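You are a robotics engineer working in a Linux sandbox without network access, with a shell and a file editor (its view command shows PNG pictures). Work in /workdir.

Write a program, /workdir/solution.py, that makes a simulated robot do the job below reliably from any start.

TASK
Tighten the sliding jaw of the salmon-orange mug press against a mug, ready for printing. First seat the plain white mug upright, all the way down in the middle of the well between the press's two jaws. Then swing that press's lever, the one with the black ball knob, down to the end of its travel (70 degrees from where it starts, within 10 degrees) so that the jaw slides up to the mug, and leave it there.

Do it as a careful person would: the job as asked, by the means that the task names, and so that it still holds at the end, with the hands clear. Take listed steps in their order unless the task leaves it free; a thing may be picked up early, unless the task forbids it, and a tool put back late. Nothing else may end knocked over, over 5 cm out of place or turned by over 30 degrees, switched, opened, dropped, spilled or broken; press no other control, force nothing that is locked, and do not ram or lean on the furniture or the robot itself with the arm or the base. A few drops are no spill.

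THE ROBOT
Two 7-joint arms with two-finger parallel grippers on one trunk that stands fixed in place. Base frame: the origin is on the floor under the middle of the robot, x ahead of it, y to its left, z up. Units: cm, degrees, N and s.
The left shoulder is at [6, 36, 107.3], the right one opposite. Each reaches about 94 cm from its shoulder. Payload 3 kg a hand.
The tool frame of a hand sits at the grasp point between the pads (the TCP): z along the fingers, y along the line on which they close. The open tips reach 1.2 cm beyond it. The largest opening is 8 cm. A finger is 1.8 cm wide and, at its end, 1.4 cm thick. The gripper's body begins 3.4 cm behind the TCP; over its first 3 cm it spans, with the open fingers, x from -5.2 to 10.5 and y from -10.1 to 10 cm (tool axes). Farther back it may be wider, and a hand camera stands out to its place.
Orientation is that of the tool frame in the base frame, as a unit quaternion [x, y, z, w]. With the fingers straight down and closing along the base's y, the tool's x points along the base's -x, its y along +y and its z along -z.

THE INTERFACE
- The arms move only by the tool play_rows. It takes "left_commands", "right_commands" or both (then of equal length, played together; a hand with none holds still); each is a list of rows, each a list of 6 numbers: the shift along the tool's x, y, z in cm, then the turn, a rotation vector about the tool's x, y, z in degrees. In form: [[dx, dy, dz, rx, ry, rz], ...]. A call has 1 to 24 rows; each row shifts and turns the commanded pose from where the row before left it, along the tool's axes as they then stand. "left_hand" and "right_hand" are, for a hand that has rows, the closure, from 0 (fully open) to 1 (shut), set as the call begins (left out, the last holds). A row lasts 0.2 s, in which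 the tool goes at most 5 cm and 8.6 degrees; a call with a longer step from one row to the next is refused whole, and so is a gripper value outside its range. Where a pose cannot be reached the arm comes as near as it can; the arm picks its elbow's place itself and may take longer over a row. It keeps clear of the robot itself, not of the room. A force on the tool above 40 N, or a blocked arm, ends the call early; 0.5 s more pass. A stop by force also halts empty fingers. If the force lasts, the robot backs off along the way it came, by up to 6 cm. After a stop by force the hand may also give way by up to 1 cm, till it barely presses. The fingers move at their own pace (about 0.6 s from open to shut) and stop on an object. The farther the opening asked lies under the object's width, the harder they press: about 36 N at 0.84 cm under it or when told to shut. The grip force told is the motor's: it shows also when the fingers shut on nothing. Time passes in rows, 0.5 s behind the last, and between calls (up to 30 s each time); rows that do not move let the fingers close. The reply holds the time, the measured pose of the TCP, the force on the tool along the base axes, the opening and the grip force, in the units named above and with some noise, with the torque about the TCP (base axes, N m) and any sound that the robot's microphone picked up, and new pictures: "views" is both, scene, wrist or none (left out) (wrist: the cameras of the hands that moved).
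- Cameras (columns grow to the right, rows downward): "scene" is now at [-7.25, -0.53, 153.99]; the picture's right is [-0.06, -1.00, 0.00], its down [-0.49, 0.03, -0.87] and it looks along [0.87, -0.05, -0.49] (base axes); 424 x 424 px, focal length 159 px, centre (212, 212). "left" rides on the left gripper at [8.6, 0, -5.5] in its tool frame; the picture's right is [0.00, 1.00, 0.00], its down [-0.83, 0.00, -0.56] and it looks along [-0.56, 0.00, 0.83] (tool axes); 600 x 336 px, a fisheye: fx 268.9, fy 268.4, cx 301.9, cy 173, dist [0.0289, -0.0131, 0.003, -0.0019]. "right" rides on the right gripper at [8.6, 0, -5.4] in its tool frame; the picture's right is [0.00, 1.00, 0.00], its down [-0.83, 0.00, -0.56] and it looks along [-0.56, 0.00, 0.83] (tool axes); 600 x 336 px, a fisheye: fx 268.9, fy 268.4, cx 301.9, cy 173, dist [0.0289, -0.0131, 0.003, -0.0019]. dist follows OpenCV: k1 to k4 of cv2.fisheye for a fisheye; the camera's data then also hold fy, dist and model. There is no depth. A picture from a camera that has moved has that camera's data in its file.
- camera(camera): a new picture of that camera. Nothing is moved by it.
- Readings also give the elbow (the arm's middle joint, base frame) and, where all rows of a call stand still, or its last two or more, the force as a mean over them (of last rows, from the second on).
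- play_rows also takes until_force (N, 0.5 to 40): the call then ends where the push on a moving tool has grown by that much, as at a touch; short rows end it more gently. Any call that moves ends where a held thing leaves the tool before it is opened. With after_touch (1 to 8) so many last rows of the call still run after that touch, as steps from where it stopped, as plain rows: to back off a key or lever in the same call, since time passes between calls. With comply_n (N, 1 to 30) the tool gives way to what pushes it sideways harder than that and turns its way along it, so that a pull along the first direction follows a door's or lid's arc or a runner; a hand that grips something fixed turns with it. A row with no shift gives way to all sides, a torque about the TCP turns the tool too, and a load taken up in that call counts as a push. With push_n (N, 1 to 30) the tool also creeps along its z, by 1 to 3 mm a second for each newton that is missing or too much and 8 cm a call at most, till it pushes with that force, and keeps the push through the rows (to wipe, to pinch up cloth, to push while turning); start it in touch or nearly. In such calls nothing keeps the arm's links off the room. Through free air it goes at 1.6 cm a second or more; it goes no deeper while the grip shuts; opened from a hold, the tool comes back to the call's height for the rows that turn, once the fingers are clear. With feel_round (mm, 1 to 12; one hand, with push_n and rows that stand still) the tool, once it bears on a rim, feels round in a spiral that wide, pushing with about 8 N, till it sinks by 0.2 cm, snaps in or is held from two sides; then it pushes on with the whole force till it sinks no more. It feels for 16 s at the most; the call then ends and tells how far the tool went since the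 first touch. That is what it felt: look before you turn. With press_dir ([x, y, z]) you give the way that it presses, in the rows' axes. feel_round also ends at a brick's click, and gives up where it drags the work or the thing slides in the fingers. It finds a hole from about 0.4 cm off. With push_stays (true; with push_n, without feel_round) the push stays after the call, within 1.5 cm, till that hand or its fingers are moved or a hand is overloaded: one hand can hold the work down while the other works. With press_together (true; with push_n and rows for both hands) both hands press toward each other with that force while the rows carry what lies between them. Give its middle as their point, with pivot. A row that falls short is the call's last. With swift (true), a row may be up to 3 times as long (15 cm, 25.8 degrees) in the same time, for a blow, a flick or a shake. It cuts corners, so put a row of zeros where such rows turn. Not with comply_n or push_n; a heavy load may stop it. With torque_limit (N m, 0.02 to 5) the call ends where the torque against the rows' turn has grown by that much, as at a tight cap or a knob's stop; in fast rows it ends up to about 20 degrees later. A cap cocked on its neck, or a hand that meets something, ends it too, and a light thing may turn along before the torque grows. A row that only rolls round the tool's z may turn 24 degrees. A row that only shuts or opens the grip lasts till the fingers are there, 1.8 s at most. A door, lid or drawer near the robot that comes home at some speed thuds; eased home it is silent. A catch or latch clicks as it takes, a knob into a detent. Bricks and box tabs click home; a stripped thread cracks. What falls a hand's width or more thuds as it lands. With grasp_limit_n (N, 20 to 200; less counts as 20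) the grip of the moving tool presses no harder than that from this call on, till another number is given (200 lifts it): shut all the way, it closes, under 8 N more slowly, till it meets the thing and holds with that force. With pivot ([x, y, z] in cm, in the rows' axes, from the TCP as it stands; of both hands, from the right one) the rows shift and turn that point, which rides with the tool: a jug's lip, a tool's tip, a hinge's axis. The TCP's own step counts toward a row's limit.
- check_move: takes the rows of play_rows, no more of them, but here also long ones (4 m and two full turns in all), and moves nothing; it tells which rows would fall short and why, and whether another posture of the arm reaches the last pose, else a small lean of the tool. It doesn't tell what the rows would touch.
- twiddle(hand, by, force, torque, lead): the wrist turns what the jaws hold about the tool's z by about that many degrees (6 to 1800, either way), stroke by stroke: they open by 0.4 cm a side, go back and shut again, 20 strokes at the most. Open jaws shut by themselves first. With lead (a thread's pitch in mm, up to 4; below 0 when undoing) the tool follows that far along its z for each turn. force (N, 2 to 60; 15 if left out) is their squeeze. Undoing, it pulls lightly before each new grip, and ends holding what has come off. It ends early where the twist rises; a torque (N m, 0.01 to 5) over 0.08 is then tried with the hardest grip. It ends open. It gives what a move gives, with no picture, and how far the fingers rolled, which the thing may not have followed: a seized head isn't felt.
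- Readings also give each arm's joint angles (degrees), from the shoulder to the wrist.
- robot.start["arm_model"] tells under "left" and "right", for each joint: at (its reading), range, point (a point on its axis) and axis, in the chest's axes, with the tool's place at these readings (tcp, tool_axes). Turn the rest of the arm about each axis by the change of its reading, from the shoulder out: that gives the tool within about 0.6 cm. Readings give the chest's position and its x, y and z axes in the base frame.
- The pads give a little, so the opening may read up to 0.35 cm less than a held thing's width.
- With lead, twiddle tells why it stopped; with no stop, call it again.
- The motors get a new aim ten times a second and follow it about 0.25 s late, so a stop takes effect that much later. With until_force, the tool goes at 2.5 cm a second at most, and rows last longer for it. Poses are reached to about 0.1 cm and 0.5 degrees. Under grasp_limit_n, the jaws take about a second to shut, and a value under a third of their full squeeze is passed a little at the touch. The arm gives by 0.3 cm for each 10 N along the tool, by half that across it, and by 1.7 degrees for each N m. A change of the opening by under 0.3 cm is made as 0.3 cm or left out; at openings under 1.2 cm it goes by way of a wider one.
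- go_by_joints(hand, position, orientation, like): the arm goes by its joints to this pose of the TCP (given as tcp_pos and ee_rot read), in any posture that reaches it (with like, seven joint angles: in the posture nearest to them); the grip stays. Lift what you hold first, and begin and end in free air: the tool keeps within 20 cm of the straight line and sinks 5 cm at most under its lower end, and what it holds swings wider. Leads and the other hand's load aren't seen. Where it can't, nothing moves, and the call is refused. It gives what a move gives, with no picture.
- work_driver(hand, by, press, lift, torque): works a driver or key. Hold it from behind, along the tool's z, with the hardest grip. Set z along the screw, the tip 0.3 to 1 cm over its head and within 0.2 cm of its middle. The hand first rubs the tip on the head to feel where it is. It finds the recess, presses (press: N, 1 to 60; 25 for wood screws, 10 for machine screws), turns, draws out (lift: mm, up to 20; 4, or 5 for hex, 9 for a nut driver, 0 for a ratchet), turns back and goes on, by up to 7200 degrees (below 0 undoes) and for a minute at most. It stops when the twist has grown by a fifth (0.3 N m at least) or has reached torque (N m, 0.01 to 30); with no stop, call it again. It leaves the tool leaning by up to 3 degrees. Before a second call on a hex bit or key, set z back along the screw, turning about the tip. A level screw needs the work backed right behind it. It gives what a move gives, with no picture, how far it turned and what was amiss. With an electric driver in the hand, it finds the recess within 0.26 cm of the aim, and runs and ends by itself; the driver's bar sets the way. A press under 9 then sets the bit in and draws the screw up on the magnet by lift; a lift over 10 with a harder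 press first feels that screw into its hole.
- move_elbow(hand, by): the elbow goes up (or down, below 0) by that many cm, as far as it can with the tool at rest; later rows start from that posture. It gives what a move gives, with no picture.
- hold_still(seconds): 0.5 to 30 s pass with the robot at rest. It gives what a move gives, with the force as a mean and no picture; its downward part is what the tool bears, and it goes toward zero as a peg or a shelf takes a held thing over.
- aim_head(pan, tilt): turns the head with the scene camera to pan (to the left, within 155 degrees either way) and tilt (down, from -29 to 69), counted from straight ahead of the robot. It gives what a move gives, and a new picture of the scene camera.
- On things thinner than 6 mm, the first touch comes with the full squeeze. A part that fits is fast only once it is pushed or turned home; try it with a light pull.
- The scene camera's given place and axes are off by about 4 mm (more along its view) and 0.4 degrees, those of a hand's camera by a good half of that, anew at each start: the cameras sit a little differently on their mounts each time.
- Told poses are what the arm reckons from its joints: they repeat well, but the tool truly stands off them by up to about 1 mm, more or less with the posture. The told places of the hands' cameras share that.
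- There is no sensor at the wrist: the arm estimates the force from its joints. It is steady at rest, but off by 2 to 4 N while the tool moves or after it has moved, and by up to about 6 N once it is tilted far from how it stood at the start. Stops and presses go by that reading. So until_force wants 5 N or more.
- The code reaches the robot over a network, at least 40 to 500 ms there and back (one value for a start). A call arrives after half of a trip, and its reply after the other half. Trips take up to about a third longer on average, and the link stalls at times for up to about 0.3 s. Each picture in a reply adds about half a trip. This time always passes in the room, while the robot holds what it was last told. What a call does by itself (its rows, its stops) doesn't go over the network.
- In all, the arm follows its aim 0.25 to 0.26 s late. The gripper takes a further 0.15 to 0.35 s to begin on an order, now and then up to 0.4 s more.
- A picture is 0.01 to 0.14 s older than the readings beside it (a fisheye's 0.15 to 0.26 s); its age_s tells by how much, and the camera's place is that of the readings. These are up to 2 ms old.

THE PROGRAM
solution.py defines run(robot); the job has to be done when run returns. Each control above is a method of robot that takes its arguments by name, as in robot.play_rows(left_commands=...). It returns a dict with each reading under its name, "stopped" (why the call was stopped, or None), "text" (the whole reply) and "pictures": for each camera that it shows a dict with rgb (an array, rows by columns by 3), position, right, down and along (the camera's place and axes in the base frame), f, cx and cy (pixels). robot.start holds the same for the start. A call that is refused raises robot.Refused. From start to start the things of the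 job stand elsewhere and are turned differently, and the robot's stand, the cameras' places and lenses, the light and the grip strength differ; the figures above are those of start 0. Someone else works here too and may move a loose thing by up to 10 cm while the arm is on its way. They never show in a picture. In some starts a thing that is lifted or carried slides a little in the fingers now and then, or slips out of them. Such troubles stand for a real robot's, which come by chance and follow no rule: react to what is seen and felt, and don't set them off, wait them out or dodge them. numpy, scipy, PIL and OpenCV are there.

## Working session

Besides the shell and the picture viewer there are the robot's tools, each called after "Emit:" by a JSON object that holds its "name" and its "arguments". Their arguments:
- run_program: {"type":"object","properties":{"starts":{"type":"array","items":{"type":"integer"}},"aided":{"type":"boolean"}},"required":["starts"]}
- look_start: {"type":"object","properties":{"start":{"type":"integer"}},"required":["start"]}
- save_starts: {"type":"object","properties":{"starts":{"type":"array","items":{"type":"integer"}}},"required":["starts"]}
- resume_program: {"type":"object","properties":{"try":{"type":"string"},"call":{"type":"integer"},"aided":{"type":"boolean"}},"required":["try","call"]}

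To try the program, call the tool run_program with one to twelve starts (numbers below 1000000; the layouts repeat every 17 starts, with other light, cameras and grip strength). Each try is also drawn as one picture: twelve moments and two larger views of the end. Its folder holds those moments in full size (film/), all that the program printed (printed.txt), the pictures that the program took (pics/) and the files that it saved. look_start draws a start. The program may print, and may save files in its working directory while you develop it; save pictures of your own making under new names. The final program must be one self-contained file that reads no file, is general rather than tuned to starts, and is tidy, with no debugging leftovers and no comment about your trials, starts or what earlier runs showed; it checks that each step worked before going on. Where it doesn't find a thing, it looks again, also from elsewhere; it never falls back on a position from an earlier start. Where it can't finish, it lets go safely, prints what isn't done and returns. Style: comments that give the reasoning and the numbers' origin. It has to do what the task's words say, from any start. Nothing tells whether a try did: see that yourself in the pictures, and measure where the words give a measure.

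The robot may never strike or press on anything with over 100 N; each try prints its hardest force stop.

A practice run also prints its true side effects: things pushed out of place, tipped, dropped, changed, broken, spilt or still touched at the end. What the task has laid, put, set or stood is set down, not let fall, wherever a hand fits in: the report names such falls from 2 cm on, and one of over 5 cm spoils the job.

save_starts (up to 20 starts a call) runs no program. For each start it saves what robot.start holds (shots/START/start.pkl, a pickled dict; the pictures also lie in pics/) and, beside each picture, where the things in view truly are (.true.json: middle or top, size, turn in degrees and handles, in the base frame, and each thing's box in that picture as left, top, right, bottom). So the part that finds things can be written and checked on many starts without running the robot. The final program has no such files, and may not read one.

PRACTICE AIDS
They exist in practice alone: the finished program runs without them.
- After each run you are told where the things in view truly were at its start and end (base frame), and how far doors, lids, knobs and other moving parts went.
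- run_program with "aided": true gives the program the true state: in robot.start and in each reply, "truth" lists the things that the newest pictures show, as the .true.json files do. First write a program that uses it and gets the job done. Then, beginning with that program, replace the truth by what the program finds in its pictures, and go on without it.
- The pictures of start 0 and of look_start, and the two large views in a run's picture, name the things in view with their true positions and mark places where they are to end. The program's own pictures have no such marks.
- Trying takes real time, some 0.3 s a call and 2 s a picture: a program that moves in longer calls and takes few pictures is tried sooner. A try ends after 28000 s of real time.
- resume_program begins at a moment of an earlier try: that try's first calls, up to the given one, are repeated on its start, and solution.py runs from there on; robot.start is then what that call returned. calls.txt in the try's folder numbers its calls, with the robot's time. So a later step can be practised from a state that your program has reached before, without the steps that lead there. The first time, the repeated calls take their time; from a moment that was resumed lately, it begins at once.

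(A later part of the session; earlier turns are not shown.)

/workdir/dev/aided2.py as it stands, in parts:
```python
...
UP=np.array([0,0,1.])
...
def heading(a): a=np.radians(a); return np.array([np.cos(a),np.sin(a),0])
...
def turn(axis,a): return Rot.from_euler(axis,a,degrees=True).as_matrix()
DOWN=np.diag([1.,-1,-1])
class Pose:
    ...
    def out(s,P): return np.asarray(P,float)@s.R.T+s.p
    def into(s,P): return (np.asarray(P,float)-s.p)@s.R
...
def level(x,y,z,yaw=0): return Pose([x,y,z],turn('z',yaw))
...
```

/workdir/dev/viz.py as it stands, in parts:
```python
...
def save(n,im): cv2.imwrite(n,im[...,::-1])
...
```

Emit:
{"name": "run_program", "arguments": {"starts": [3,13,0,14,8,4], "aided": true}}

```text
start 3: the program ran to its end; ended at 130 s after 72 calls; force stops 0; side effects: none; picture: runs/010_start3/film.png
truly, at the start (base frame, cm): blank mug middle [79.4, -20.3, 92.7], turned -152.0 degrees; mug press well top [78.0, -1.0, 94.0], turned -90.0 degrees; mug press clamp lever middle [78.0, -12.0, 106.2], turned to 0.0 degrees (shut 0.0, open 70.0); foil press lever middle [88.7, -47.0, 128.9], turned to -0.0 degrees (shut 0.0, open 80.0)
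truly, at the end (base frame, cm): blank mug middle [79.9, -0.8, 98.8], turned 2.0 degrees; mug press well top [78.0, -1.0, 94.0], turned -90.0 degrees; mug press clamp lever middle [69.5, -12.0, 101.2], turned to 61.1 degrees (shut 0.0, open 70.0); mug press jaw middle [78.0, -5.9, 98.3], slid to 1.79 (shut -0.1, open 2.3); mug press start button middle [69.1, -10.0, 91.0], slid to -0.0 (shut 0.0, open 0.4); mug press power switch middle [68.0, 7.0, 90.5], turned to -25.0 degrees (shut -25.0, open 25.0); foil press power switch middle [67.5, -41.0, 90.3], turned to -25.0 degrees (shut -25.0, open 25.0); foil press ram middle [83.0, -47.0, 102.9], slid to -0.0 (shut -0.1, open 5.1); foil press lever middle [88.7, -47.0, 128.9], turned to -0.0 degrees (shut 0.0, open 80.0)
truly, parts that move: mug press clamp lever turns from 0 (shut) to 70 (open) degrees: 0 at the start, 0 to 61.3 on the way, 61.1 at the end; foil press lever turns from 0 (shut) to 80 (open) degrees: -0 at the start, -0 to -0 on the way, -0 at the end; mug press jaw slides from -1 (shut) to 23 (open) mm: 0 at the start, 0 to 18 on the way, 17.9 at the end; mug press start button slides from 0 (shut) to 4 (open) mm: -0 at the start, -0 to -0 on the way, -0 at the end; mug press power switch turns from -25 (shut) to 25 (open) degrees: -25 at the start, -25 to -25 on the way, -25 at the end; foil press ram slides from -1 (shut) to 51 (open) mm: -0 at the start, -0 to -0 on the way, -0 at the end; foil press power switch turns from -25 (shut) to 25 (open) degrees: -25 at the start, -25 to -25 on the way, -25 at the end; foil press table slides from 0 (shut) to 100 (open) mm: 0 at the start, 0 to 0 on the way, 0 at the end
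2 tilt 0 lever 0.0
over   F[-0.3, 0.2, 1.6] gap 8.01 | mug [18.43  3.03] [88.0, 97.5] -62 tilt 0 lever 0.0
plan direct (np.float64(1.2186152294525219), (1, 0), np.int64(330), np.int64(290)) staged (np.float64(1.026110913428434), (1, -12), np.int64(70), np.int64(410))
pre    F[-0.5, 0.0, 2.2] gap 2.94 | mug [18.43  3.03] [88.0, 97.5] -62 tilt 0 lever 0.0
shut   F[1.7, -1.2, 1.9] gap 0.60 | mug [18.5   3.22] [88.0, 97.5] -61 tilt 0 lever 0.0
lift   F[0.4, 0.6, -2.3] gap 0.57 | mug [18.36  3.35] [89.0, 99.3] -63 tilt 3 lever 0.0
turned F[0.4, 0.5, 2.7] gap 0.57 | mug [24.77 -9.46] [88.3, 99.5] -83 tilt 7 lever 0.0
  STOP stopped in row 8 (right hand): the force on the tool changed by as much as was asked; the commanded pose now l 96.6
set    F[2.4, 0.7, 3.1] gap 0.57 | mug [24.87 -9.56] [87.4, 98.6] -83 tilt 7 lever 0.0
left   F[0.0, -0.6, 0.5] gap 2.96 | mug [24.34 -9.15] [88.0, 97.5] -88 tilt 0 lever 0.0
plan direct (np.float64(0.446110913428434), (1, 0), np.int64(110), np.int64(290)) staged (np.float64(0.896110913428434), (1, 0), np.int64(0), np.int64(0))
pre    F[0.5, 1.3, 1.0] gap 2.96 | mug [24.34 -9.15] [88.0, 97.5] -88 tilt 0 lever 0.0
shut   F[0.3, 1.4, 0.8] gap 0.49 | mug [24.2  -9.05] [88.0, 97.5] -87 tilt 0 lever 0.0
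lift   F[-0.8, -0.1, -2.4] gap 0.49 | mug [24.4  -8.95] [90.0, 99.5] -87 tilt 0 lever 0.0
turned F[-1.8, 0.8, -0.5] gap 0.49 | mug [ 25.2  -10.05] [90.0, 99.5] 93 tilt 0 lever 0.0
above  F[-0.7, 1.4, -0.1] gap 0.49 | mug [1.1  0.05] [103.4, 113.0] 93 tilt 0 lever 0.0
in     F[0.1, 1.6, -0.6] gap 0.49 | mug [0.9  0.05] [95.0, 104.6] 93 tilt 0 lever 0.0
  STOP stopped in row 10 (right hand): the force on the tool changed by as much as was asked; the commanded pose now  101.41
seat   F[-0.1, 1.4, 0.0] gap 0.49 | mug [ 0.4  -0.05] [94.0, 103.5] 93 tilt 0 lever 0.0
freed  F[-0.1, -0.1, 0.7] gap 2.00 | mug [ 0.4  -0.05] [94.0, 103.5] 93 tilt 0 lever 0.0
lean 10
knob   F[0.7, 1.0, 1.5] gap 6.40 | mug [ 0.4  -0.05] [94.0, 103.5] 93 tilt 0 lever 0.0
  SHORT [ 68.54 -12.   103.89] -> [ 68.54 -11.95 104.29] rot err 0.9 [12.4, 17.6, 10.4, 102.3, -9.1, 50.6, 26.9]
  STOP stopped in row 17 (right hand): the force on the tool changed by as much as was asked; the commanded pose now  102.01
pushed F[0.8, 1.3, 4.0] gap 3.17 | mug [-0.24  0.05] [94.0, 103.5] 92 tilt 0 lever 61.3
let    F[0.2, 0.1, 1.8] gap 6.45 | mug [-0.14  0.05] [94.0, 103.5] 92 tilt 0 lever 61.1
end    F[0.0, -0.3, 2.2] gap 6.45 | mug [-0.14  0.05] [94.0, 103.5] 92 tilt 0 lever 61.1

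start 13: the program ran to its end; ended at 131 s after 71 calls; force stops 0; side effects: none; picture: runs/010_start13/film.png
truly, at the start (base frame, cm): blank mug middle [18.8, 69.1, 92.7], turned -78.0 degrees; mug press well top [1.0, 73.0, 94.0], turned 0.0 degrees; mug press clamp lever middle [12.0, 73.0, 106.2], turned to 0.0 degrees (shut 0.0, open 70.0); foil press lever middle [47.0, 83.7, 128.9], turned to -0.0 degrees (shut 0.0, open 80.0); foil press power switch middle [41.0, 62.5, 90.3], turned to -25.0 degrees (shut -25.0, open 25.0); foil press ram middle [47.0, 78.0, 102.9], slid to -0.0 (shut -0.1, open 5.1)
truly, at the end (base frame, cm): blank mug middle [0.8, 71.1, 98.7], turned -90.0 degrees; mug press clamp lever middle [12.0, 64.5, 101.1], turned to 61.3 degrees (shut 0.0, open 70.0); mug press jaw middle [5.9, 73.0, 98.3], slid to 1.79 (shut -0.1, open 2.3); mug press start button middle [10.0, 64.1, 91.0], slid to -0.0 (shut 0.0, open 0.4); mug press power switch middle [-7.0, 63.0, 90.5], turned to -25.0 degrees (shut -25.0, open 25.0); foil press power switch middle [41.0, 62.5, 90.3], turned to -25.0 degrees (shut -25.0, open 25.0); foil press ram middle [47.0, 78.0, 102.9], slid to -0.0 (shut -0.1, open 5.1)
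truly, parts that move: mug press clamp lever turns from 0 (shut) to 70 (open) degrees: 0 at the start, 0 to 61.4 on the way, 61.3 at the end; foil press lever turns from 0 (shut) to 80 (open) degrees: -0 at the start, -0 to -0 on the way, -0 at the end; foil press power switch turns from -25 (shut) to 25 (open) degrees: -25 at the start, -25 to -25 on the way, -25 at the end; foil press ram slides from -1 (shut) to 51 (open) mm: -0 at the start, -0 to -0 on the way, -0 at the end; mug press jaw slides from -1 (shut) to 23 (open) mm: 0 at the start, 0 to 18 on the way, 17.9 at the end; mug press start button slides from 0 (shut) to 4 (open) mm: -0 at the start, -0 to -0 on the way, -0 at the end; mug press power switch turns from -25 (shut) to 25 (open) degrees: -25 at the start, -25 to -25 on the way, -25 at the end; foil press table slides from 0 (shut) to 100 (open) mm: 0 at the start, 0 to 0 on the way, 0 at the end
press  F[-0.9, 0.7, 0.8] gap 8.00 | mug [17.42 -2.09] [88.0, 97.5] -78 tilt 0 lever 0.0
over   F[-1.1, -0.4, 1.5] gap 8.00 | mug [17.42 -2.09] [88.0, 97.5] -78 tilt 0 lever 0.0
plan direct (np.float64(1.2765495492885344), (-1, -12), np.int64(250), np.int64(70)) staged (np.float64(0.46), (1, 0), np.int64(55), np.int64(55))
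pre    F[-1.2, 0.4, 1.0] gap 3.01 | mug [17.42 -2.09] [88.0, 97.5] -78 tilt 0 lever 0.0
shut   F[-0.7, 1.1, 1.6] gap 0.58 | mug [17.42 -1.99] [88.0, 97.5] -78 tilt 0 lever 0.0
lift   F[-1.1, 0.7, -1.8] gap 0.58 | mug [17.52 -1.99] [90.0, 99.6] -78 tilt 1 lever 0.0
turned F[-0.2, 0.7, -1.6] gap 0.58 | mug [25.12 -9.99] [90.0, 99.6] -78 tilt 1 lever 0.0
  STOP stopped in row 11 (left hand): the force on the tool changed by as much as was asked; the commanded pose now l 95.35
set    F[-0.6, -0.5, -2.4] gap 0.58 | mug [25.02 -9.99] [88.0, 97.5] -78 tilt 0 lever 0.0
left   F[-0.5, 0.6, 0.4] gap 2.94 | mug [25.12 -9.99] [88.0, 97.5] -78 tilt 0 lever 0.0
plan direct (np.float64(0.010000000000000002), (-1, 0), np.int64(85), np.int64(75)) staged (np.float64(0.46), (1, 0), np.int64(0), np.int64(0))
pre    F[-0.5, 2.3, 1.2] gap 2.94 | mug [25.12 -9.99] [88.0, 97.5] -78 tilt 0 lever 0.0
shut   F[-0.8, -0.6, 0.7] gap 0.51 | mug [25.18 -9.9 ] [88.0, 97.5] -77 tilt 0 lever 0.0
lift   F[-1.4, 0.6, -1.9] gap 0.51 | mug [25.18 -9.9 ] [90.0, 99.5] -77 tilt 0 lever 0.0
turned F[-0.5, 1.0, -1.9] gap 0.51 | mug [25.07 -9.95] [90.0, 99.6] -86 tilt 0 lever 0.0
above  F[-1.4, -0.5, -2.8] gap 0.42 | mug [0.83 0.15] [103.3, 112.8] -91 tilt 0 lever 0.0
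in     F[-1.3, 0.7, -1.9] gap 0.38 | mug [0.66 0.15] [94.8, 104.4] -92 tilt 0 lever 0.0
  STOP stopped in row 8 (left hand): the force on the tool changed by as much as was asked; the commanded pose now li 101.59
seat   F[-2.9, 1.9, 0.2] gap 0.38 | mug [0.36 0.15] [94.0, 103.6] -92 tilt 0 lever 0.0
freed  F[-1.1, 0.7, -0.2] gap 1.98 | mug [0.26 0.15] [94.0, 103.5] -92 tilt 0 lever 0.0
lean 0
knob   F[-0.2, 0.4, 1.1] gap 6.43 | mug [0.26 0.15] [94.0, 103.5] -92 tilt 0 lever 0.0
  STOP stopped in row 16 (left hand): the force on the tool changed by as much as was asked; the commanded pose now l 101.97
pushed F[-0.4, 0.4, 4.5] gap 3.17 | mug [-0.2  -0.05] [94.0, 103.5] -90 tilt 0 lever 61.4
let    F[-1.4, 0.5, 0.3] gap 6.46 | mug [-0.2  -0.05] [94.0, 103.5] -90 tilt 0 lever 61.3
end    F[-0.6, 0.3, -0.1] gap 6.46 | mug [-0.2  -0.05] [94.0, 103.5] -90 tilt 0 lever 61.3

start 0: the program ran to its end; ended at 81 s after 50 calls; force stops 0; side effects: none; picture: runs/010_start0/film.png
truly, at the start (base frame, cm): blank mug middle [80.0, -38.4, 92.7], turned -20.0 degrees; mug press well top [78.0, -6.0, 94.0], turned -90.0 degrees; mug press clamp lever middle [78.0, -17.0, 106.2], turned to 0.0 degrees (shut 0.0, open 70.0); foil press lever middle [88.7, -52.0, 128.9], turned to -0.0 degrees (shut 0.0, open 80.0)
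truly, at the end (base frame, cm): blank mug middle [79.9, -5.9, 98.8], turned -3.0 degrees; mug press well top [78.0, -6.0, 94.0], turned -90.0 degrees; mug press clamp lever middle [69.6, -17.0, 101.2], turned to 61.0 degrees (shut 0.0, open 70.0); mug press jaw middle [78.0, -10.9, 98.3], slid to 1.79 (shut -0.1, open 2.3); mug press start button middle [69.1, -15.0, 91.0], slid to -0.0 (shut 0.0, open 0.4); mug press power switch middle [68.0, 2.0, 90.5], turned to -25.0 degrees (shut -25.0, open 25.0); foil press power switch middle [67.5, -46.0, 90.3], turned to -25.0 degrees (shut -25.0, open 25.0); foil press ram middle [83.0, -52.0, 102.9], slid to -0.0 (shut -0.1, open 5.1); foil press lever middle [88.7, -52.0, 128.9], turned to -0.0 degrees (shut 0.0, open 80.0)
truly, parts that move: mug press clamp lever turns from 0 (shut) to 70 (open) degrees: 0 at the start, 0 to 61.3 on the way, 61 at the end; foil press lever turns from 0 (shut) to 80 (open) degrees: -0 at the start, -0 to -0 on the way, -0 at the end; mug press jaw slides from -1 (shut) to 23 (open) mm: 0 at the start, 0 to 17.9 on the way, 17.9 at the end; mug press start button slides from 0 (shut) to 4 (open) mm: -0 at the start, -0 to -0 on the way, -0 at the end; mug press power switch turns from -25 (shut) to 25 (open) degrees: -25 at the start, -25 to -25 on the way, -25 at the end; foil press ram slides from -1 (shut) to 51 (open) mm: -0 at the start, -0 to -0 on the way, -0 at the end; foil press power switch turns from -25 (shut) to 25 (open) degrees: -25 at the start, -25 to -25 on the way, -25 at the end; foil press table slides from 0 (shut) to 100 (open) mm: 0 at the start, 0 to 0 on the way, 0 at the end
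press  F[0.4, -1.0, -0.6] gap 8.00 | mug [31.77  0.26] [88.0, 97.5] 70 tilt 0 lever 0.0
over   F[-0.1, 1.4, 0.4] gap 8.00 | mug [31.77  0.26] [88.0, 97.5] 70 tilt 0 lever 0.0
plan direct (np.float64(0.0217186264681668), (1, 0), np.int64(265), np.int64(285)) staged (np.float64(0.4767186264681668), (1, 0), np.int64(160), np.int64(170))
pre    F[0.3, 0.7, -0.3] gap 3.00 | mug [31.77  0.26] [88.0, 97.5] 70 tilt 0 lever 0.0
shut   F[1.0, 2.0, 0.1] gap 0.47 | mug [31.84  0.07] [88.0, 97.5] 69 tilt 0 lever 0.0
lift   F[0.3, 0.0, -3.4] gap 0.47 | mug [31.94  0.07] [89.8, 99.5] 69 tilt 1 lever 0.0
turned F[-0.9, 1.1, -3.9] gap 0.47 | mug [ 25.14 -10.05] [89.9, 99.5] 88 tilt 1 lever 0.0
above  F[0.1, 0.2, -3.2] gap 0.47 | mug [ 0.87 -0.25] [103.4, 113.0] 89 tilt 0 lever 0.0
in     F[0.1, -0.6, -2.7] gap 0.47 | mug [ 1.07 -0.15] [94.9, 104.5] 89 tilt 1 lever 0.0
  STOP stopped in row 10 (right hand): the force on the tool changed by as much as was asked; the commanded pose now  101.43
seat   F[-0.2, -0.7, -2.2] gap 0.47 | mug [ 0.47 -0.05] [94.0, 103.5] 89 tilt 0 lever 0.0
freed  F[0.5, -0.2, -0.8] gap 1.99 | mug [ 0.47 -0.05] [94.0, 103.5] 89 tilt 0 lever 0.0
lean 10
knob   F[0.0, 0.2, 0.3] gap 6.36 | mug [ 0.47 -0.05] [94.0, 103.5] 89 tilt 0 lever 0.0
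  STOP stopped in row 19 (right hand): the force on the tool changed by as much as was asked; the commanded pose now  101.96
pushed F[-2.1, 6.6, 3.2] gap 3.16 | mug [-0.2   0.05] [94.0, 103.5] 87 tilt 0 lever 61.1
  SHORT [ 67.11 -16.88 114.01] -> [ 67.18 -17.17 113.74] rot err 0.4 [11.2, 9.0, 7.0, 99.7, -4.1, 62.4, 19.3]
let    F[0.1, 0.4, 0.1] gap 6.47 | mug [-0.2   0.05] [94.0, 103.5] 87 tilt 0 lever 61.0
end    F[0.9, -1.4, -0.5] gap 6.47 | mug [-0.2   0.05] [94.0, 103.5] 87 tilt 0 lever 61.0

start 14: the program ran to its end; ended at 110 s after 71 calls; force stops 0; side effects: none; picture: runs/010_start14/film.png
truly, at the start (base frame, cm): blank mug middle [74.6, 38.6, 92.7], turned 138.0 degrees; mug press well top [52.3, 58.0, 94.0], turned -45.0 degrees; mug press clamp lever middle [60.1, 50.2, 106.2], turned to 0.0 degrees (shut 0.0, open 70.0); mug press jaw middle [57.1, 53.3, 98.3], slid to 0.0 (shut -0.1, open 2.3); mug press power switch middle [39.6, 56.5, 90.5], turned to -25.0 degrees (shut -25.0, open 25.0); mug press start button middle [52.4, 45.3, 91.0], slid to -0.0 (shut 0.0, open 0.4)
truly, at the end (base frame, cm): blank mug middle [53.5, 59.4, 98.7], turned 44.0 degrees; mug press well top [52.3, 58.0, 94.0], turned -45.0 degrees; mug press clamp lever middle [54.1, 44.2, 101.2], turned to 61.2 degrees (shut 0.0, open 70.0); mug press jaw middle [55.8, 54.5, 98.3], slid to 1.79 (shut -0.1, open 2.3); mug press start button middle [52.4, 45.3, 91.0], slid to -0.0 (shut 0.0, open 0.4); mug press power switch middle [39.6, 56.5, 90.5], turned to -25.0 degrees (shut -25.0, open 25.0)
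truly, parts that move: mug press clamp lever turns from 0 (shut) to 70 (open) degrees: 0 at the start, 0 to 61.3 on the way, 61.2 at the end; mug press jaw slides from -1 (shut) to 23 (open) mm: 0 at the start, 0 to 18 on the way, 17.9 at the end; mug press power switch turns from -25 (shut) to 25 (open) degrees: -25 at the start, -25 to -25 on the way, -25 at the end; mug press start button slides from 0 (shut) to 4 (open) mm: -0 at the start, -0 to -0 on the way, -0 at the end; foil press lever turns from 0 (shut) to 80 (open) degrees: -0 at the start, -0 to -0 on the way, -0 at the end; foil press ram slides from -1 (shut) to 51 (open) mm: -0 at the start, -0 to -0 on the way, -0 at the end; foil press power switch turns from -25 (shut) to 25 (open) degrees: -25 at the start, -25 to -25 on the way, -25 at the end; foil press table slides from 0 (shut) to 100 (open) mm: 0 at the start, 0 to 0 on the way, 0 at the end
press  F[0.0, 0.1, 0.1] gap 8.01 | mug [31.33  2.15] [88.0, 97.5] -177 tilt 0 lever 0.0
over   F[0.1, -0.9, 0.1] gap 8.01 | mug [31.33  2.15] [88.0, 97.5] -177 tilt 0 lever 0.0
plan direct (np.float64(0.8102777777777778), (1, 0), np.int64(215), np.int64(290)) staged (np.float64(0.46), (1, 0), np.int64(230), np.int64(230))
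pre    F[-0.8, -1.6, 0.9] gap 2.96 | mug [31.33  2.15] [88.0, 97.5] -177 tilt 0 lever 0.0
shut   F[1.0, -1.0, -0.2] gap 0.57 | mug [31.48  1.94] [88.0, 97.5] -179 tilt 0 lever 0.0
lift   F[-0.5, -0.4, -3.4] gap 0.57 | mug [31.27  1.87] [89.8, 99.4] -179 tilt 0 lever 0.0
turned F[-0.8, 0.1, -4.4] gap 0.57 | mug [ 24.83 -10.22] [89.8, 99.4] -179 tilt 0 lever 0.0
  STOP stopped in row 10 (left hand): the force on the tool changed by as much as was asked; the commanded pose now l 95.52
set    F[-0.1, -0.8, -2.5] gap 0.57 | mug [ 24.97 -10.22] [88.0, 97.5] -179 tilt 0 lever 0.0
left   F[0.3, 0.1, 0.7] gap 2.99 | mug [ 24.97 -10.22] [88.0, 97.5] -179 tilt 0 lever 0.0
plan direct (np.float64(0.0025000000000000005), (1, 0), np.int64(0), np.int64(270)) staged (np.float64(0.4525), (1, 0), np.int64(0), np.int64(0))
pre    F[-0.4, -0.9, 0.8] gap 2.99 | mug [ 24.97 -10.22] [88.0, 97.5] -179 tilt 0 lever 0.0
shut   F[1.8, -1.4, -1.1] gap 0.60 | mug [ 25.04 -10.26] [88.0, 97.5] -178 tilt 0 lever 0.0
lift   F[0.6, 0.3, -3.2] gap 0.60 | mug [ 25.04 -10.26] [89.8, 99.4] -178 tilt 0 lever 0.0
turned F[0.1, -2.2, -3.1] gap 0.60 | mug [ 25.1  -10.19] [89.9, 99.5] 92 tilt 0 lever 0.0
above  F[-1.0, -1.6, -3.2] gap 0.60 | mug [ 0.95 -0.08] [103.2, 112.8] 91 tilt 0 lever 0.0
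in     F[1.4, 1.7, -3.9] gap 0.60 | mug [ 0.91 -0.15] [95.0, 104.5] 92 tilt 0 lever 0.0
  STOP stopped in row 9 (left hand): the force on the tool changed by as much as was asked; the commanded pose now li 101.47
seat   F[-0.3, 0.2, -2.9] gap 0.60 | mug [ 0.49 -0.15] [94.0, 103.5] 92 tilt 0 lever 0.0
freed  F[0.5, -0.4, -0.7] gap 2.00 | mug [ 0.42 -0.22] [94.0, 103.5] 92 tilt 0 lever 0.0
lean 0
knob   F[0.5, 0.3, 0.2] gap 6.34 | mug [ 0.42 -0.22] [94.0, 103.5] 92 tilt 0 lever 0.0
  STOP stopped in row 18 (left hand): the force on the tool changed by as much as was asked; the commanded pose now l 101.89
pushed F[-3.6, 3.1, 5.2] gap 3.17 | mug [-0.17 -0.01] [94.0, 103.5] 89 tilt 0 lever 61.3
let    F[-0.3, -0.1, -0.3] gap 6.45 | mug [-0.17 -0.01] [94.0, 103.5] 89 tilt 0 lever 61.2
end    F[0.9, -1.3, -1.3] gap 6.45 | mug [-0.17 -0.01] [94.0, 103.5] 89 tilt 0 lever 61.2

start 8: the program ran to its end; ended at 90 s after 50 calls; force stops 0; side effects: none; picture: runs/010_start8/film.png
truly, at the start (base frame, cm): blank mug middle [19.4, -71.7, 92.7], turned 103.0 degrees; mug press well top [43.8, -52.3, 94.0], turned -135.0 degrees; mug press clamp lever middle [36.0, -60.1, 106.2], turned to 0.0 degrees (shut 0.0, open 70.0); mug press jaw middle [39.1, -57.1, 98.3], slid to 0.0 (shut -0.1, open 2.3); mug press start button middle [31.2, -52.4, 91.0], slid to -0.0 (shut 0.0, open 0.4); mug press power switch middle [42.4, -39.6, 90.5], turned to -25.0 degrees (shut -25.0, open 25.0)
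truly, at the end (base frame, cm): blank mug middle [42.8, -50.7, 98.7], turned 129.0 degrees; mug press well top [43.8, -52.3, 94.0], turned -135.0 degrees; mug press clamp lever middle [30.1, -54.1, 101.1], turned to 61.3 degrees (shut 0.0, open 70.0); mug press jaw middle [40.4, -55.8, 98.3], slid to 1.79 (shut -0.1, open 2.3); mug press start button middle [31.2, -52.4, 91.0], slid to -0.0 (shut 0.0, open 0.4); mug press power switch middle [42.4, -39.6, 90.5], turned to -25.0 degrees (shut -25.0, open 25.0); foil press power switch middle [8.1, -73.2, 90.3], turned to -25.0 degrees (shut -25.0, open 25.0); foil press ram middle [14.8, -88.4, 102.9], slid to -0.0 (shut -0.1, open 5.1)
truly, parts that move: mug press clamp lever turns from 0 (shut) to 70 (open) degrees: 0 at the start, 0 to 61.5 on the way, 61.3 at the end; mug press jaw slides from -1 (shut) to 23 (open) mm: 0 at the start, 0 to 18 on the way, 17.9 at the end; mug press start button slides from 0 (shut) to 4 (open) mm: -0 at the start, -0 to -0 on the way, -0 at the end; mug press power switch turns from -25 (shut) to 25 (open) degrees: -25 at the start, -25 to -25 on the way, -25 at the end; foil press lever turns from 0 (shut) to 80 (open) degrees: -0 at the start, -0 to -0 on the way, -0 at the end; foil press ram slides from -1 (shut) to 51 (open) mm: -0 at the start, -0 to -0 on the way, -0 at the end; foil press power switch turns from -25 (shut) to 25 (open) degrees: -25 at the start, -25 to -25 on the way, -25 at the end; foil press table slides from 0 (shut) to 100 (open) mm: 0 at the start, 0 to 0 on the way, 0 at the end
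press  F[-2.2, -0.2, -0.7] gap 7.99 | mug [31.95 -1.97] [88.0, 97.5] -122 tilt 0 lever 0.0
over   F[0.2, 0.4, -0.9] gap 7.99 | mug [31.95 -1.97] [88.0, 97.5] -122 tilt 0 lever 0.0
plan direct (np.float64(0.5484160479563345), (-1, 0), np.int64(70), np.int64(95)) staged (np.float64(0.6335500265104957), (-1, 0), np.int64(75), np.int64(75))
pre    F[-1.3, -0.8, -1.1] gap 3.04 | mug [31.95 -1.97] [88.0, 97.5] -122 tilt 0 lever 0.0
shut   F[1.6, -0.7, -0.5] gap 0.43 | mug [31.99 -1.88] [88.0, 97.5] -121 tilt 0 lever 0.0
lift   F[-0.8, -0.4, -3.8] gap 0.43 | mug [32.07 -1.95] [89.9, 99.5] -121 tilt 0 lever 0.0
turned F[0.9, -1.7, -3.4] gap 0.40 | mug [25.01 -9.91] [89.6, 99.2] -98 tilt 0 lever 0.0
above  F[-2.6, -1.0, -2.7] gap 0.40 | mug [0.75 0.06] [103.0, 112.7] -98 tilt 0 lever 0.0
in     F[-1.3, -1.2, -3.7] gap 0.40 | mug [ 0.79 -0.  ] [94.6, 104.2] -97 tilt 0 lever 0.0
  STOP stopped in row 8 (right hand): the force on the tool changed by as much as was asked; the commanded pose now l 101.76
seat   F[-0.5, 0.3, -3.4] gap 0.40 | mug [0.26 0.13] [94.0, 103.5] -98 tilt 0 lever 0.0
freed  F[-0.4, 0.1, -1.1] gap 2.01 | mug [0.26 0.13] [94.0, 103.5] -98 tilt 0 lever 0.0
lean 0
knob   F[-2.2, -1.0, 0.0] gap 6.44 | mug [0.26 0.13] [94.0, 103.5] -98 tilt 0 lever 0.0
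  STOP stopped in row 17 (right hand): the force on the tool changed by as much as was asked; the commanded pose now  101.89
pushed F[-14.4, 7.2, 10.6] gap 3.17 | mug [-0.23  0.  ] [94.0, 103.5] -96 tilt 0 lever 61.4
  SHORT [ 28.27 -52.34 113.94] -> [ 28.44 -52.47 113.6 ] rot err 0.2 [-19.9, -53.8, -12.3, 152.4, -9.6, 81.4, 19.5]
let    F[-2.0, -1.0, -0.6] gap 6.47 | mug [-0.23  0.  ] [94.0, 103.5] -96 tilt 0 lever 61.3
end    F[-1.5, -1.0, -1.3] gap 6.47 | mug [-0.23  0.  ] [94.0, 103.5] -96 tilt 0 lever 61.3

start 4: the program ran to its end; ended at 138 s after 72 calls; force stops 0; side effects: none; picture: runs/010_start4/film.png
truly, at the start (base frame, cm): blank mug middle [77.3, -21.8, 92.7], turned -70.0 degrees; mug press well top [73.0, 4.0, 94.0], turned -90.0 degrees; mug press clamp lever middle [73.0, -7.0, 106.2], turned to 0.0 degrees (shut 0.0, open 70.0); mug press power switch middle [63.0, 12.0, 90.5], turned to -25.0 degrees (shut -25.0, open 25.0); foil press lever middle [83.7, -42.0, 128.9], turned to -0.0 degrees (shut 0.0, open 80.0); foil press power switch middle [62.5, -36.0, 90.3], turned to -25.0 degrees (shut -25.0, open 25.0); foil press ram middle [78.0, -42.0, 102.9], slid to -0.0 (shut -0.1, open 5.1); mug press jaw middle [73.0, -2.7, 98.3], slid to 0.0 (shut -0.1, open 2.3); mug press start button middle [64.1, -5.0, 91.0], slid to -0.0 (shut 0.0, open 0.4)
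truly, at the end (base frame, cm): blank mug middle [74.9, 4.1, 98.7], turned -2.0 degrees; mug press well top [73.0, 4.0, 94.0], turned -90.0 degrees; mug press clamp lever middle [64.6, -7.0, 101.2], turned to 61.0 degrees (shut 0.0, open 70.0); mug press jaw middle [73.0, -0.9, 98.3], slid to 1.79 (shut -0.1, open 2.3); mug press start button middle [64.1, -5.0, 91.0], slid to -0.0 (shut 0.0, open 0.4); mug press power switch middle [63.0, 12.0, 90.5], turned to -25.0 degrees (shut -25.0, open 25.0); foil press power switch middle [62.5, -36.0, 90.3], turned to -25.0 degrees (shut -25.0, open 25.0); foil press ram middle [78.0, -42.0, 102.9], slid to -0.0 (shut -0.1, open 5.1); foil press lever middle [83.7, -42.0, 128.9], turned to -0.0 degrees (shut 0.0, open 80.0)
truly, parts that move: mug press clamp lever turns from 0 (shut) to 70 (open) degrees: 0 at the start, 0 to 61 on the way, 61 at the end; mug press power switch turns from -25 (shut) to 25 (open) degrees: -25 at the start, -25 to -25 on the way, -25 at the end; foil press lever turns from 0 (shut) to 80 (open) degrees: -0 at the start, -0 to -0 on the way, -0 at the end; foil press power switch turns from -25 (shut) to 25 (open) degrees: -25 at the start, -25 to -25 on the way, -25 at the end; foil press ram slides from -1 (shut) to 51 (open) mm: -0 at the start, -0 to -0 on the way, -0 at the end; mug press jaw slides from -1 (shut) to 23 (open) mm: 0 at the start, 0 to 17.9 on the way, 17.9 at the end; mug press start button slides from 0 (shut) to 4 (open) mm: -0 at the start, -0 to -0 on the way, -0 at the end; foil press table slides from 0 (shut) to 100 (open) mm: 0 at the start, 0 to 0 on the way, 0 at the end
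 20 tilt 0 lever 0.0
over   F[0.6, -0.9, 1.3] gap 8.01 | mug [24.06  3.67] [88.0, 97.5] 20 tilt 0 lever 0.0
plan direct (np.float64(0.8460666993070352), (1, 0), np.int64(55), np.int64(295)) staged (np.float64(0.5989178383267053), (1, 0), np.int64(65), np.int64(405))
pre    F[0.6, 0.0, -0.1] gap 3.01 | mug [24.06  3.67] [88.0, 97.5] 20 tilt 0 lever 0.0
shut   F[-0.4, 1.1, 2.4] gap 0.53 | mug [24.16  3.87] [88.0, 97.5] 20 tilt 0 lever 0.0
lift   F[1.1, -0.7, -3.4] gap 0.53 | mug [24.05  3.9 ] [89.7, 99.3] 19 tilt 0 lever 0.0
turned F[2.3, -0.5, -2.7] gap 0.53 | mug [25.15 -9.9 ] [89.8, 99.3] 0 tilt 0 lever 0.0
  STOP stopped in row 10 (right hand): the force on the tool changed by as much as was asked; the commanded pose now  95.57
set    F[0.9, -1.2, -1.6] gap 0.53 | mug [25.15 -9.9 ] [88.0, 97.5] 0 tilt 0 lever 0.0
left   F[0.7, 0.5, -1.0] gap 3.04 | mug [25.15 -9.8 ] [88.0, 97.5] 0 tilt 0 lever 0.0
plan direct (np.float64(0.13891783832670523), (1, 0), np.int64(200), np.int64(290)) staged (np.float64(0.5889178383267053), (1, 0), np.int64(45), np.int64(45))
pre    F[0.8, 0.0, 1.1] gap 3.04 | mug [25.15 -9.8 ] [88.0, 97.5] 0 tilt 0 lever 0.0
shut   F[0.7, -2.2, 1.4] gap 0.56 | mug [25.05 -9.8 ] [88.0, 97.5] 0 tilt 0 lever 0.0
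lift   F[-0.1, -0.9, -3.5] gap 0.56 | mug [25.05 -9.8 ] [89.9, 99.4] 0 tilt 0 lever 0.0
turned F[0.7, 0.0, -3.8] gap 0.56 | mug [ 25.07 -10.05] [89.8, 99.4] 89 tilt 0 lever 0.0
above  F[-0.1, 0.2, -3.1] gap 0.56 | mug [ 0.9  -0.15] [103.3, 112.9] 90 tilt 0 lever 0.0
in     F[1.9, 0.6, -3.3] gap 0.56 | mug [ 0.9  -0.05] [95.1, 104.6] 90 tilt 0 lever 0.0
  STOP stopped in row 9 (right hand): the force on the tool changed by as much as was asked; the commanded pose now l 101.46
seat   F[0.6, 0.2, -2.1] gap 0.56 | mug [ 0.4  -0.05] [94.0, 103.5] 90 tilt 0 lever 0.0
freed  F[0.7, 0.0, -0.1] gap 1.96 | mug [ 0.4  -0.05] [94.0, 103.5] 90 tilt 0 lever 0.0
lean 0
knob   F[0.6, -0.2, -0.9] gap 6.40 | mug [ 0.4  -0.05] [94.0, 103.5] 90 tilt 0 lever 0.0
  STOP stopped in row 17 (right hand): the force on the tool changed by as much as was asked; the commanded pose now  102.03
pushed F[-5.7, 1.7, 5.2] gap 3.18 | mug [-0.16  0.05] [94.0, 103.5] 88 tilt 0 lever 61.0
  SHORT [ 62.09  -6.96 114.04] -> [ 62.33  -7.15 113.8 ] rot err 0.5 [17.7, 13.7, 10.6, 90.7, -2.2, 76.3, 28.5]
let    F[-0.4, -1.4, 0.5] gap 6.47 | mug [-0.16  0.05] [94.0, 103.5] 88 tilt 0 lever 61.0
end    F[1.1, 0.0, 1.1] gap 6.47 | mug [-0.16  0.05] [94.0, 103.5] 88 tilt 0 lever 61.0
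```

```bash
cd /workdir; cat > t1.py <<'E'
from dev.viz import *
ims=[]
for s,tags in ((3,['over','pre','turned','above','freed','end']),(13,['over','pre','turned','above','freed','end'])):
    S=pickle.load(open(f'runs/010_start{s}/shots.pkl','rb'))
    for t in tags:
        ims.append([x for x in S if x['tag']==t][0]['pic']['rgb'])
save('pics/v.png',np.vstack([np.hstack(ims[i:i+3]) for i in range(0,12,3)]))
E
python3 t1.py
```

```text
(no output)
```

View /workdir/pics/v.png

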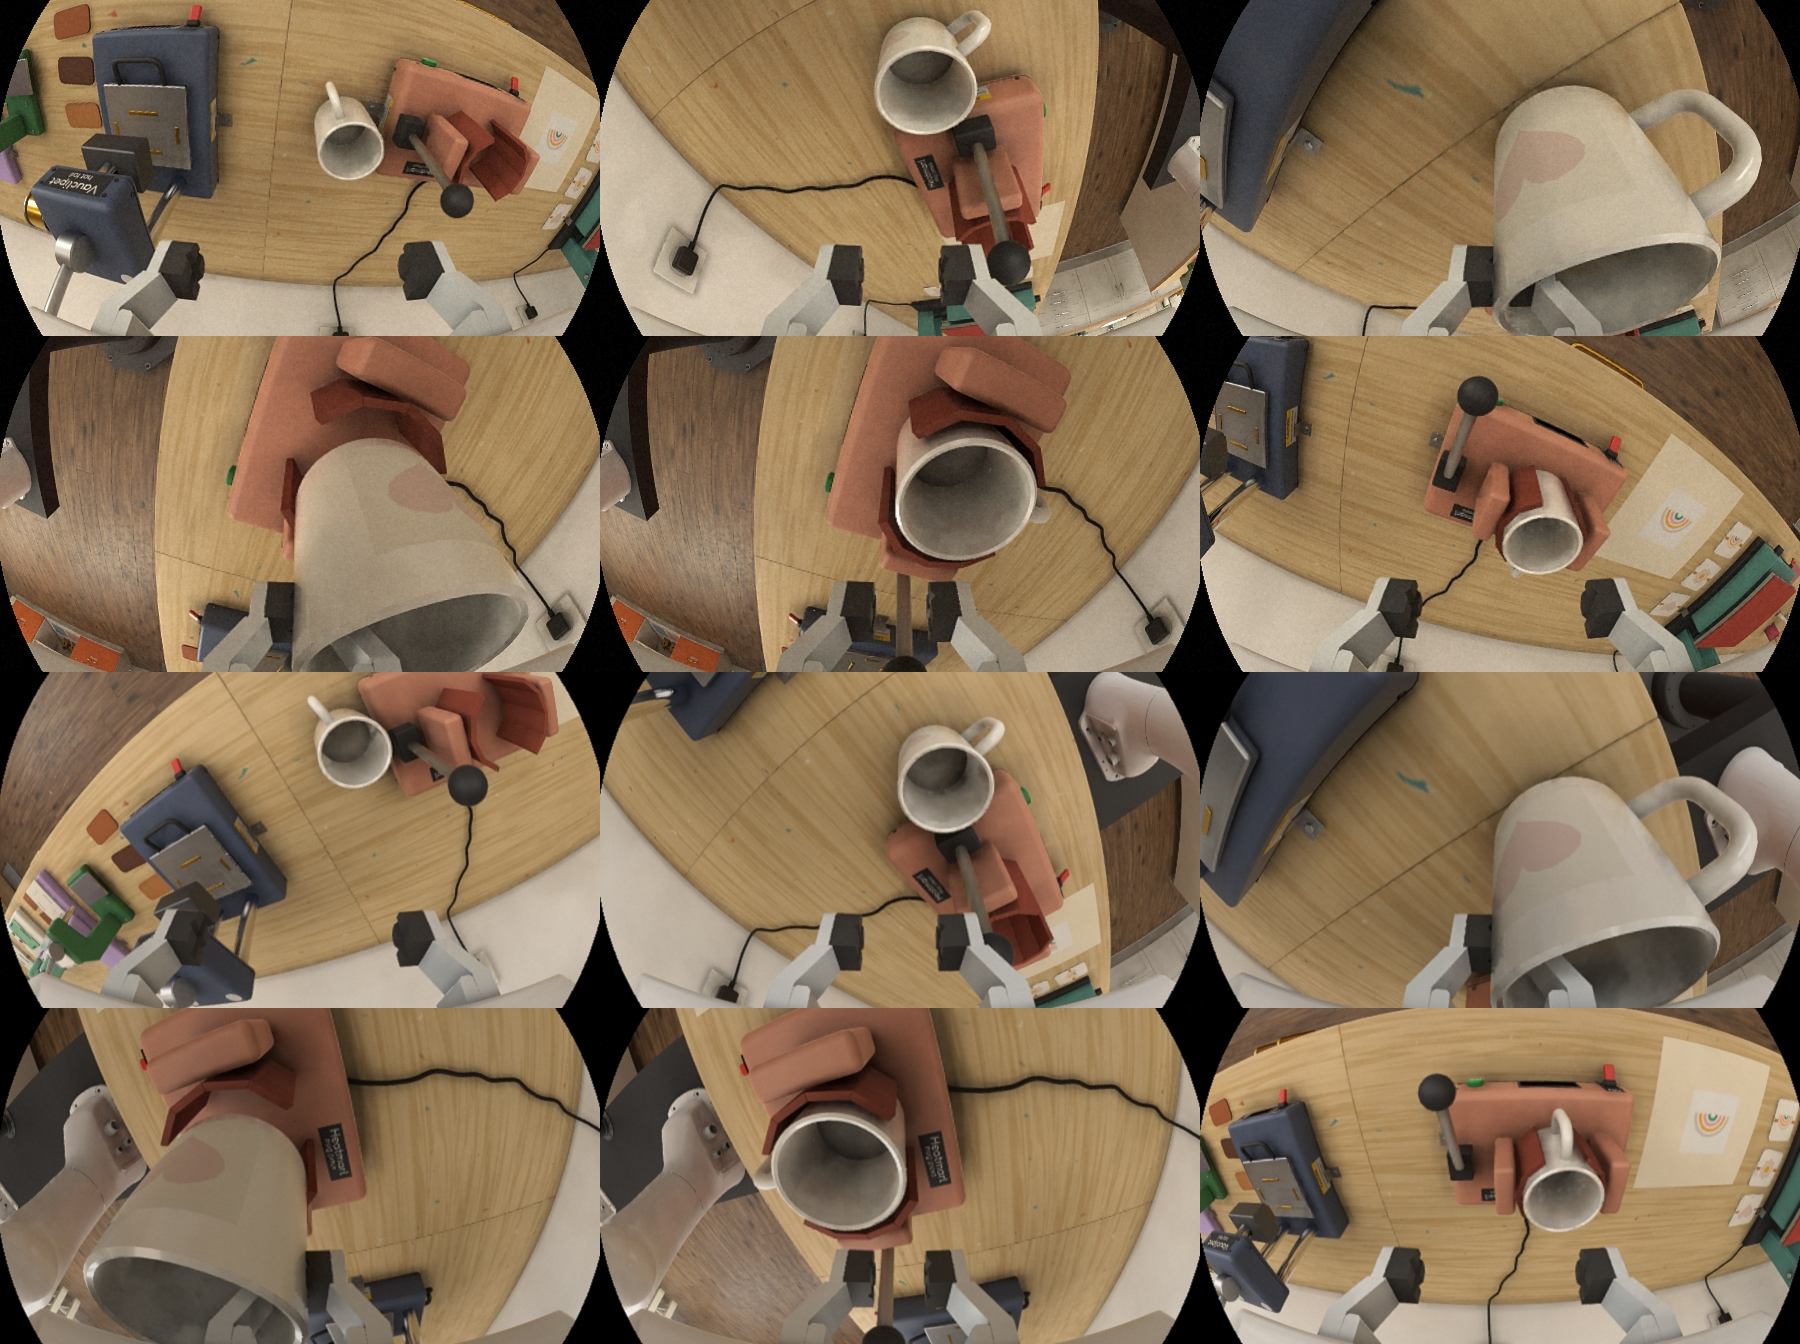

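```bash
cd /workdir; cat > dev/vis.py <<'E'
import itertools
import numpy as np, cv2
from scipy.optimize import minimize
from scipy.spatial.transform import Rotation as Rot
from dev.aided2 import Pose, level, heading, turn, wrap, bearing, UP, DOWN
BENCH=88.; WELL_Z=94.; MUG_R=4.1; MUG_H=9.5
def project(pic,P):
    d=np.asarray(P,float)-pic['position']
    x,y,z=d@pic['right'],d@pic['down'],d@pic['along']
    r=np.hypot(x,y)+1e-9; th=np.arctan2(r,z)
    if pic.get('model')=='fisheye':
        th=np.minimum(th,1.5); s=th*np.polyval([*pic['dist'][::-1],1],th*th)/r
    else: s=np.tan(np.minimum(th,1.5))/r
    return np.stack([pic['cx']+pic['f']*x*s,pic['cy']+pic.get('fy',pic['f'])*y*s],-1)
def usable(pic,uv):
    h,w=pic['rgb'].shape[:2]; u,v=uv[...,0],uv[...,1]
    ok=(u>1)&(u<w-2)&(v>1)&(v<h-2)
    if pic.get('model')=='fisheye': ok&=np.hypot(u-pic['cx'],v-pic['cy'])<1.08*pic['f']
    return ok
class Plan:
    """picture redrawn on a level plane"""
    def __init__(s,pic,centre,half,scale):
        s.centre=centre; s.scale=scale; s.eye=centre.into(pic['position']); s.half=np.array(half,float)
        g=np.meshgrid(*[np.arange(-h*scale,h*scale+1)/scale for h in half])
        uv=project(pic,centre.out(np.stack([*g,0*g[0]],-1))).astype(np.float32)
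        s.rgb=cv2.remap(cv2.GaussianBlur(pic['rgb'],(0,0),.7),uv,None,cv2.INTER_LINEAR,borderMode=cv2.BORDER_REPLICATE); s.seen=usable(pic,uv)
        if pic.get('model')=='fisheye': s.seen&=(uv[...,1]<pic['cy']+.24*pic['f'])
    def pixel(s,P):
        d=s.centre.into(P)-s.eye
        return (s.eye[:2]-d[...,:2]*s.eye[2]/np.minimum(d[...,2:],-1)+s.half)*s.scale
    def place(s,col,row): return s.centre.out([col/s.scale-s.half[0],row/s.scale-s.half[1],0])
    def sketch(s,pose,parts,ground):
        im=np.full(s.rgb.shape,ground,np.uint8); eye=pose.into(s.centre.out(s.eye))
        for layer,col,P in sorted(parts,key=lambda p:(p[0],-np.linalg.norm(p[2].mean(0)[:2]-eye[:2]))):
            hull=cv2.convexHull(np.round(s.pixel(pose.out(P))*16).astype(np.int32))
            cv2.fillConvexPoly(im,hull,col,cv2.LINE_AA,4)
        return im
def tones(rgb):
    l=np.log(rgb.astype(np.float32)+12)
    return np.stack([l[...,0]-l[...,1],l[...,1]-l[...,2],.3*l[...,1]],-1)
def box(u0,u1,v0,v1,z0,z1,r=0):
    e=np.array([[u0,u1],[v0,v1],[z0,z1]],float)
    if not r: return np.array(list(itertools.product(*e)))
    return np.vstack([list(itertools.product(*(e+r*np.outer(np.arange(3)!=k,[1,-1])))) for k in range(3)])
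SPHERE=np.array([np.cos(e)*heading(a)+np.sin(e)*UP for a in range(0,360,20) for e in np.radians(np.arange(-80,81,20))])
WOOD=(175,142,92); SALMON=(165,100,72); RED=(108,48,34); BLACK=(35,32,30); STEEL=(105,90,75); GREEN=(60,130,60); BRIGHT=(200,60,45); BLUE=(55,62,85); WHITE=(185,175,160)
D0=dict(u0=-10.5,u1=12.5,v=8.1,rb=.6,ri=4.26,ro=4.7,ang=64,off=1.55,top=102.5,p0=-7.1,p1=-4.9,pv=3.1,pt=102.2,s0=6.4,s1=8.3,sv=2.8,b0=9.8,b1=12.2,bv=1.5,bt=98,ball=1.6,bz=108.5,bu=11)
def press_parts(lever=0,D=D0):
    slide=lever*2.05/70
    parts=[(0,SALMON,box(D['u0'],D['u1'],-D['v'],D['v'],88,94,D['rb'])),(1,BLACK,box(3.2,9.1,5,7,94,94)),
       (-1,BLACK,box(-3,5,-8.1,-8.1,89.5,92.5)),(-1,BRIGHT,box(-8.6,-7.4,-11,-8,89.6,91)),(-1,GREEN,box(8,10,-9.2,-8,90,92,.4)),
       (2,SALMON,box(D['p0'],D['p1'],-D['pv'],D['pv'],94,D['pt'],.3)),(2,SALMON,box(D['s0']-slide,D['s1']-slide,-D['sv'],D['sv'],94,D['pt'],.3)),
       (2,BLACK,box(D['b0'],D['b1'],-D['bv'],D['bv'],94,D['bt'],.2))]
    for side,off in((-1,0),(1,D['off']-slide)):
        for k in range(-2,2):
            parts.append((2,RED,np.array([side*r*heading(D['ang']/2*j)+[off,0,z] for r in(D['ri'],D['ro']) for j in(k,k+1) for z in(94,D['top'])])))
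    arm=Pose([D['bu'],0,96.5],turn('x',lever))
    parts+=[(2,STEEL,arm.out(box(-.45,.45,-.45,.45,1.6,11))),(3,BLACK,arm.out(SPHERE*D['ball']+(D['bz']-96.5)*UP))]
    return parts
def correlation(a,b,w):
    a=a[w]; b=b[w]; a=a-a.mean(0); b=b-b.mean(0)
    return float((a*b).sum()/np.sqrt((a*a).sum()*(b*b).sum()+1e-9))
def detail(rgb,scale):
    t=tones(rgb); return cv2.GaussianBlur(t,(0,0),.15*scale)-cv2.GaussianBlur(t,(0,0),.7*scale)
E
cat > dev/data.py <<'E'
import pickle, glob, numpy as np
from dev.vis import *
def shots(pat='runs/010_*'):
    for f in sorted(glob.glob(pat+'/shots.pkl')):
        for s in pickle.load(open(f,'rb')):
            s['run']=f.split('/')[1]; s['P']=level(*s['press'][0][:2],0,s['press'][1]); T={t['name']:t for t in s['truth']}; s['T']=T
            if 'blank mug' in T:
                m=T['blank mug']; c=np.array(m['centre'])-1.85*heading(m['yaw']); s['M']=level(c[0],c[1],m['foot_top_z'][0],m['yaw'])
            yield s
E
cat > t1.py <<'E'
from dev.data import *
from dev.viz import save
r=[]
for s in shots():
    if s['tag']=='press' and len(r)<4:
        pl=Plan(s['pic'],s['P']@level(1,0,97),(19,17),10)
        k=pl.sketch(s['P'],press_parts(),WOOD)
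        e=cv2.Canny(k,30,60)>0; o=pl.rgb.copy(); o[e]=(0,255,255); o[~pl.seen]//=2
        r.append(np.vstack([o,k]))
save('pics/v.png',np.hstack(r))
E
python3 t1.py
```

```text
(no output)
```

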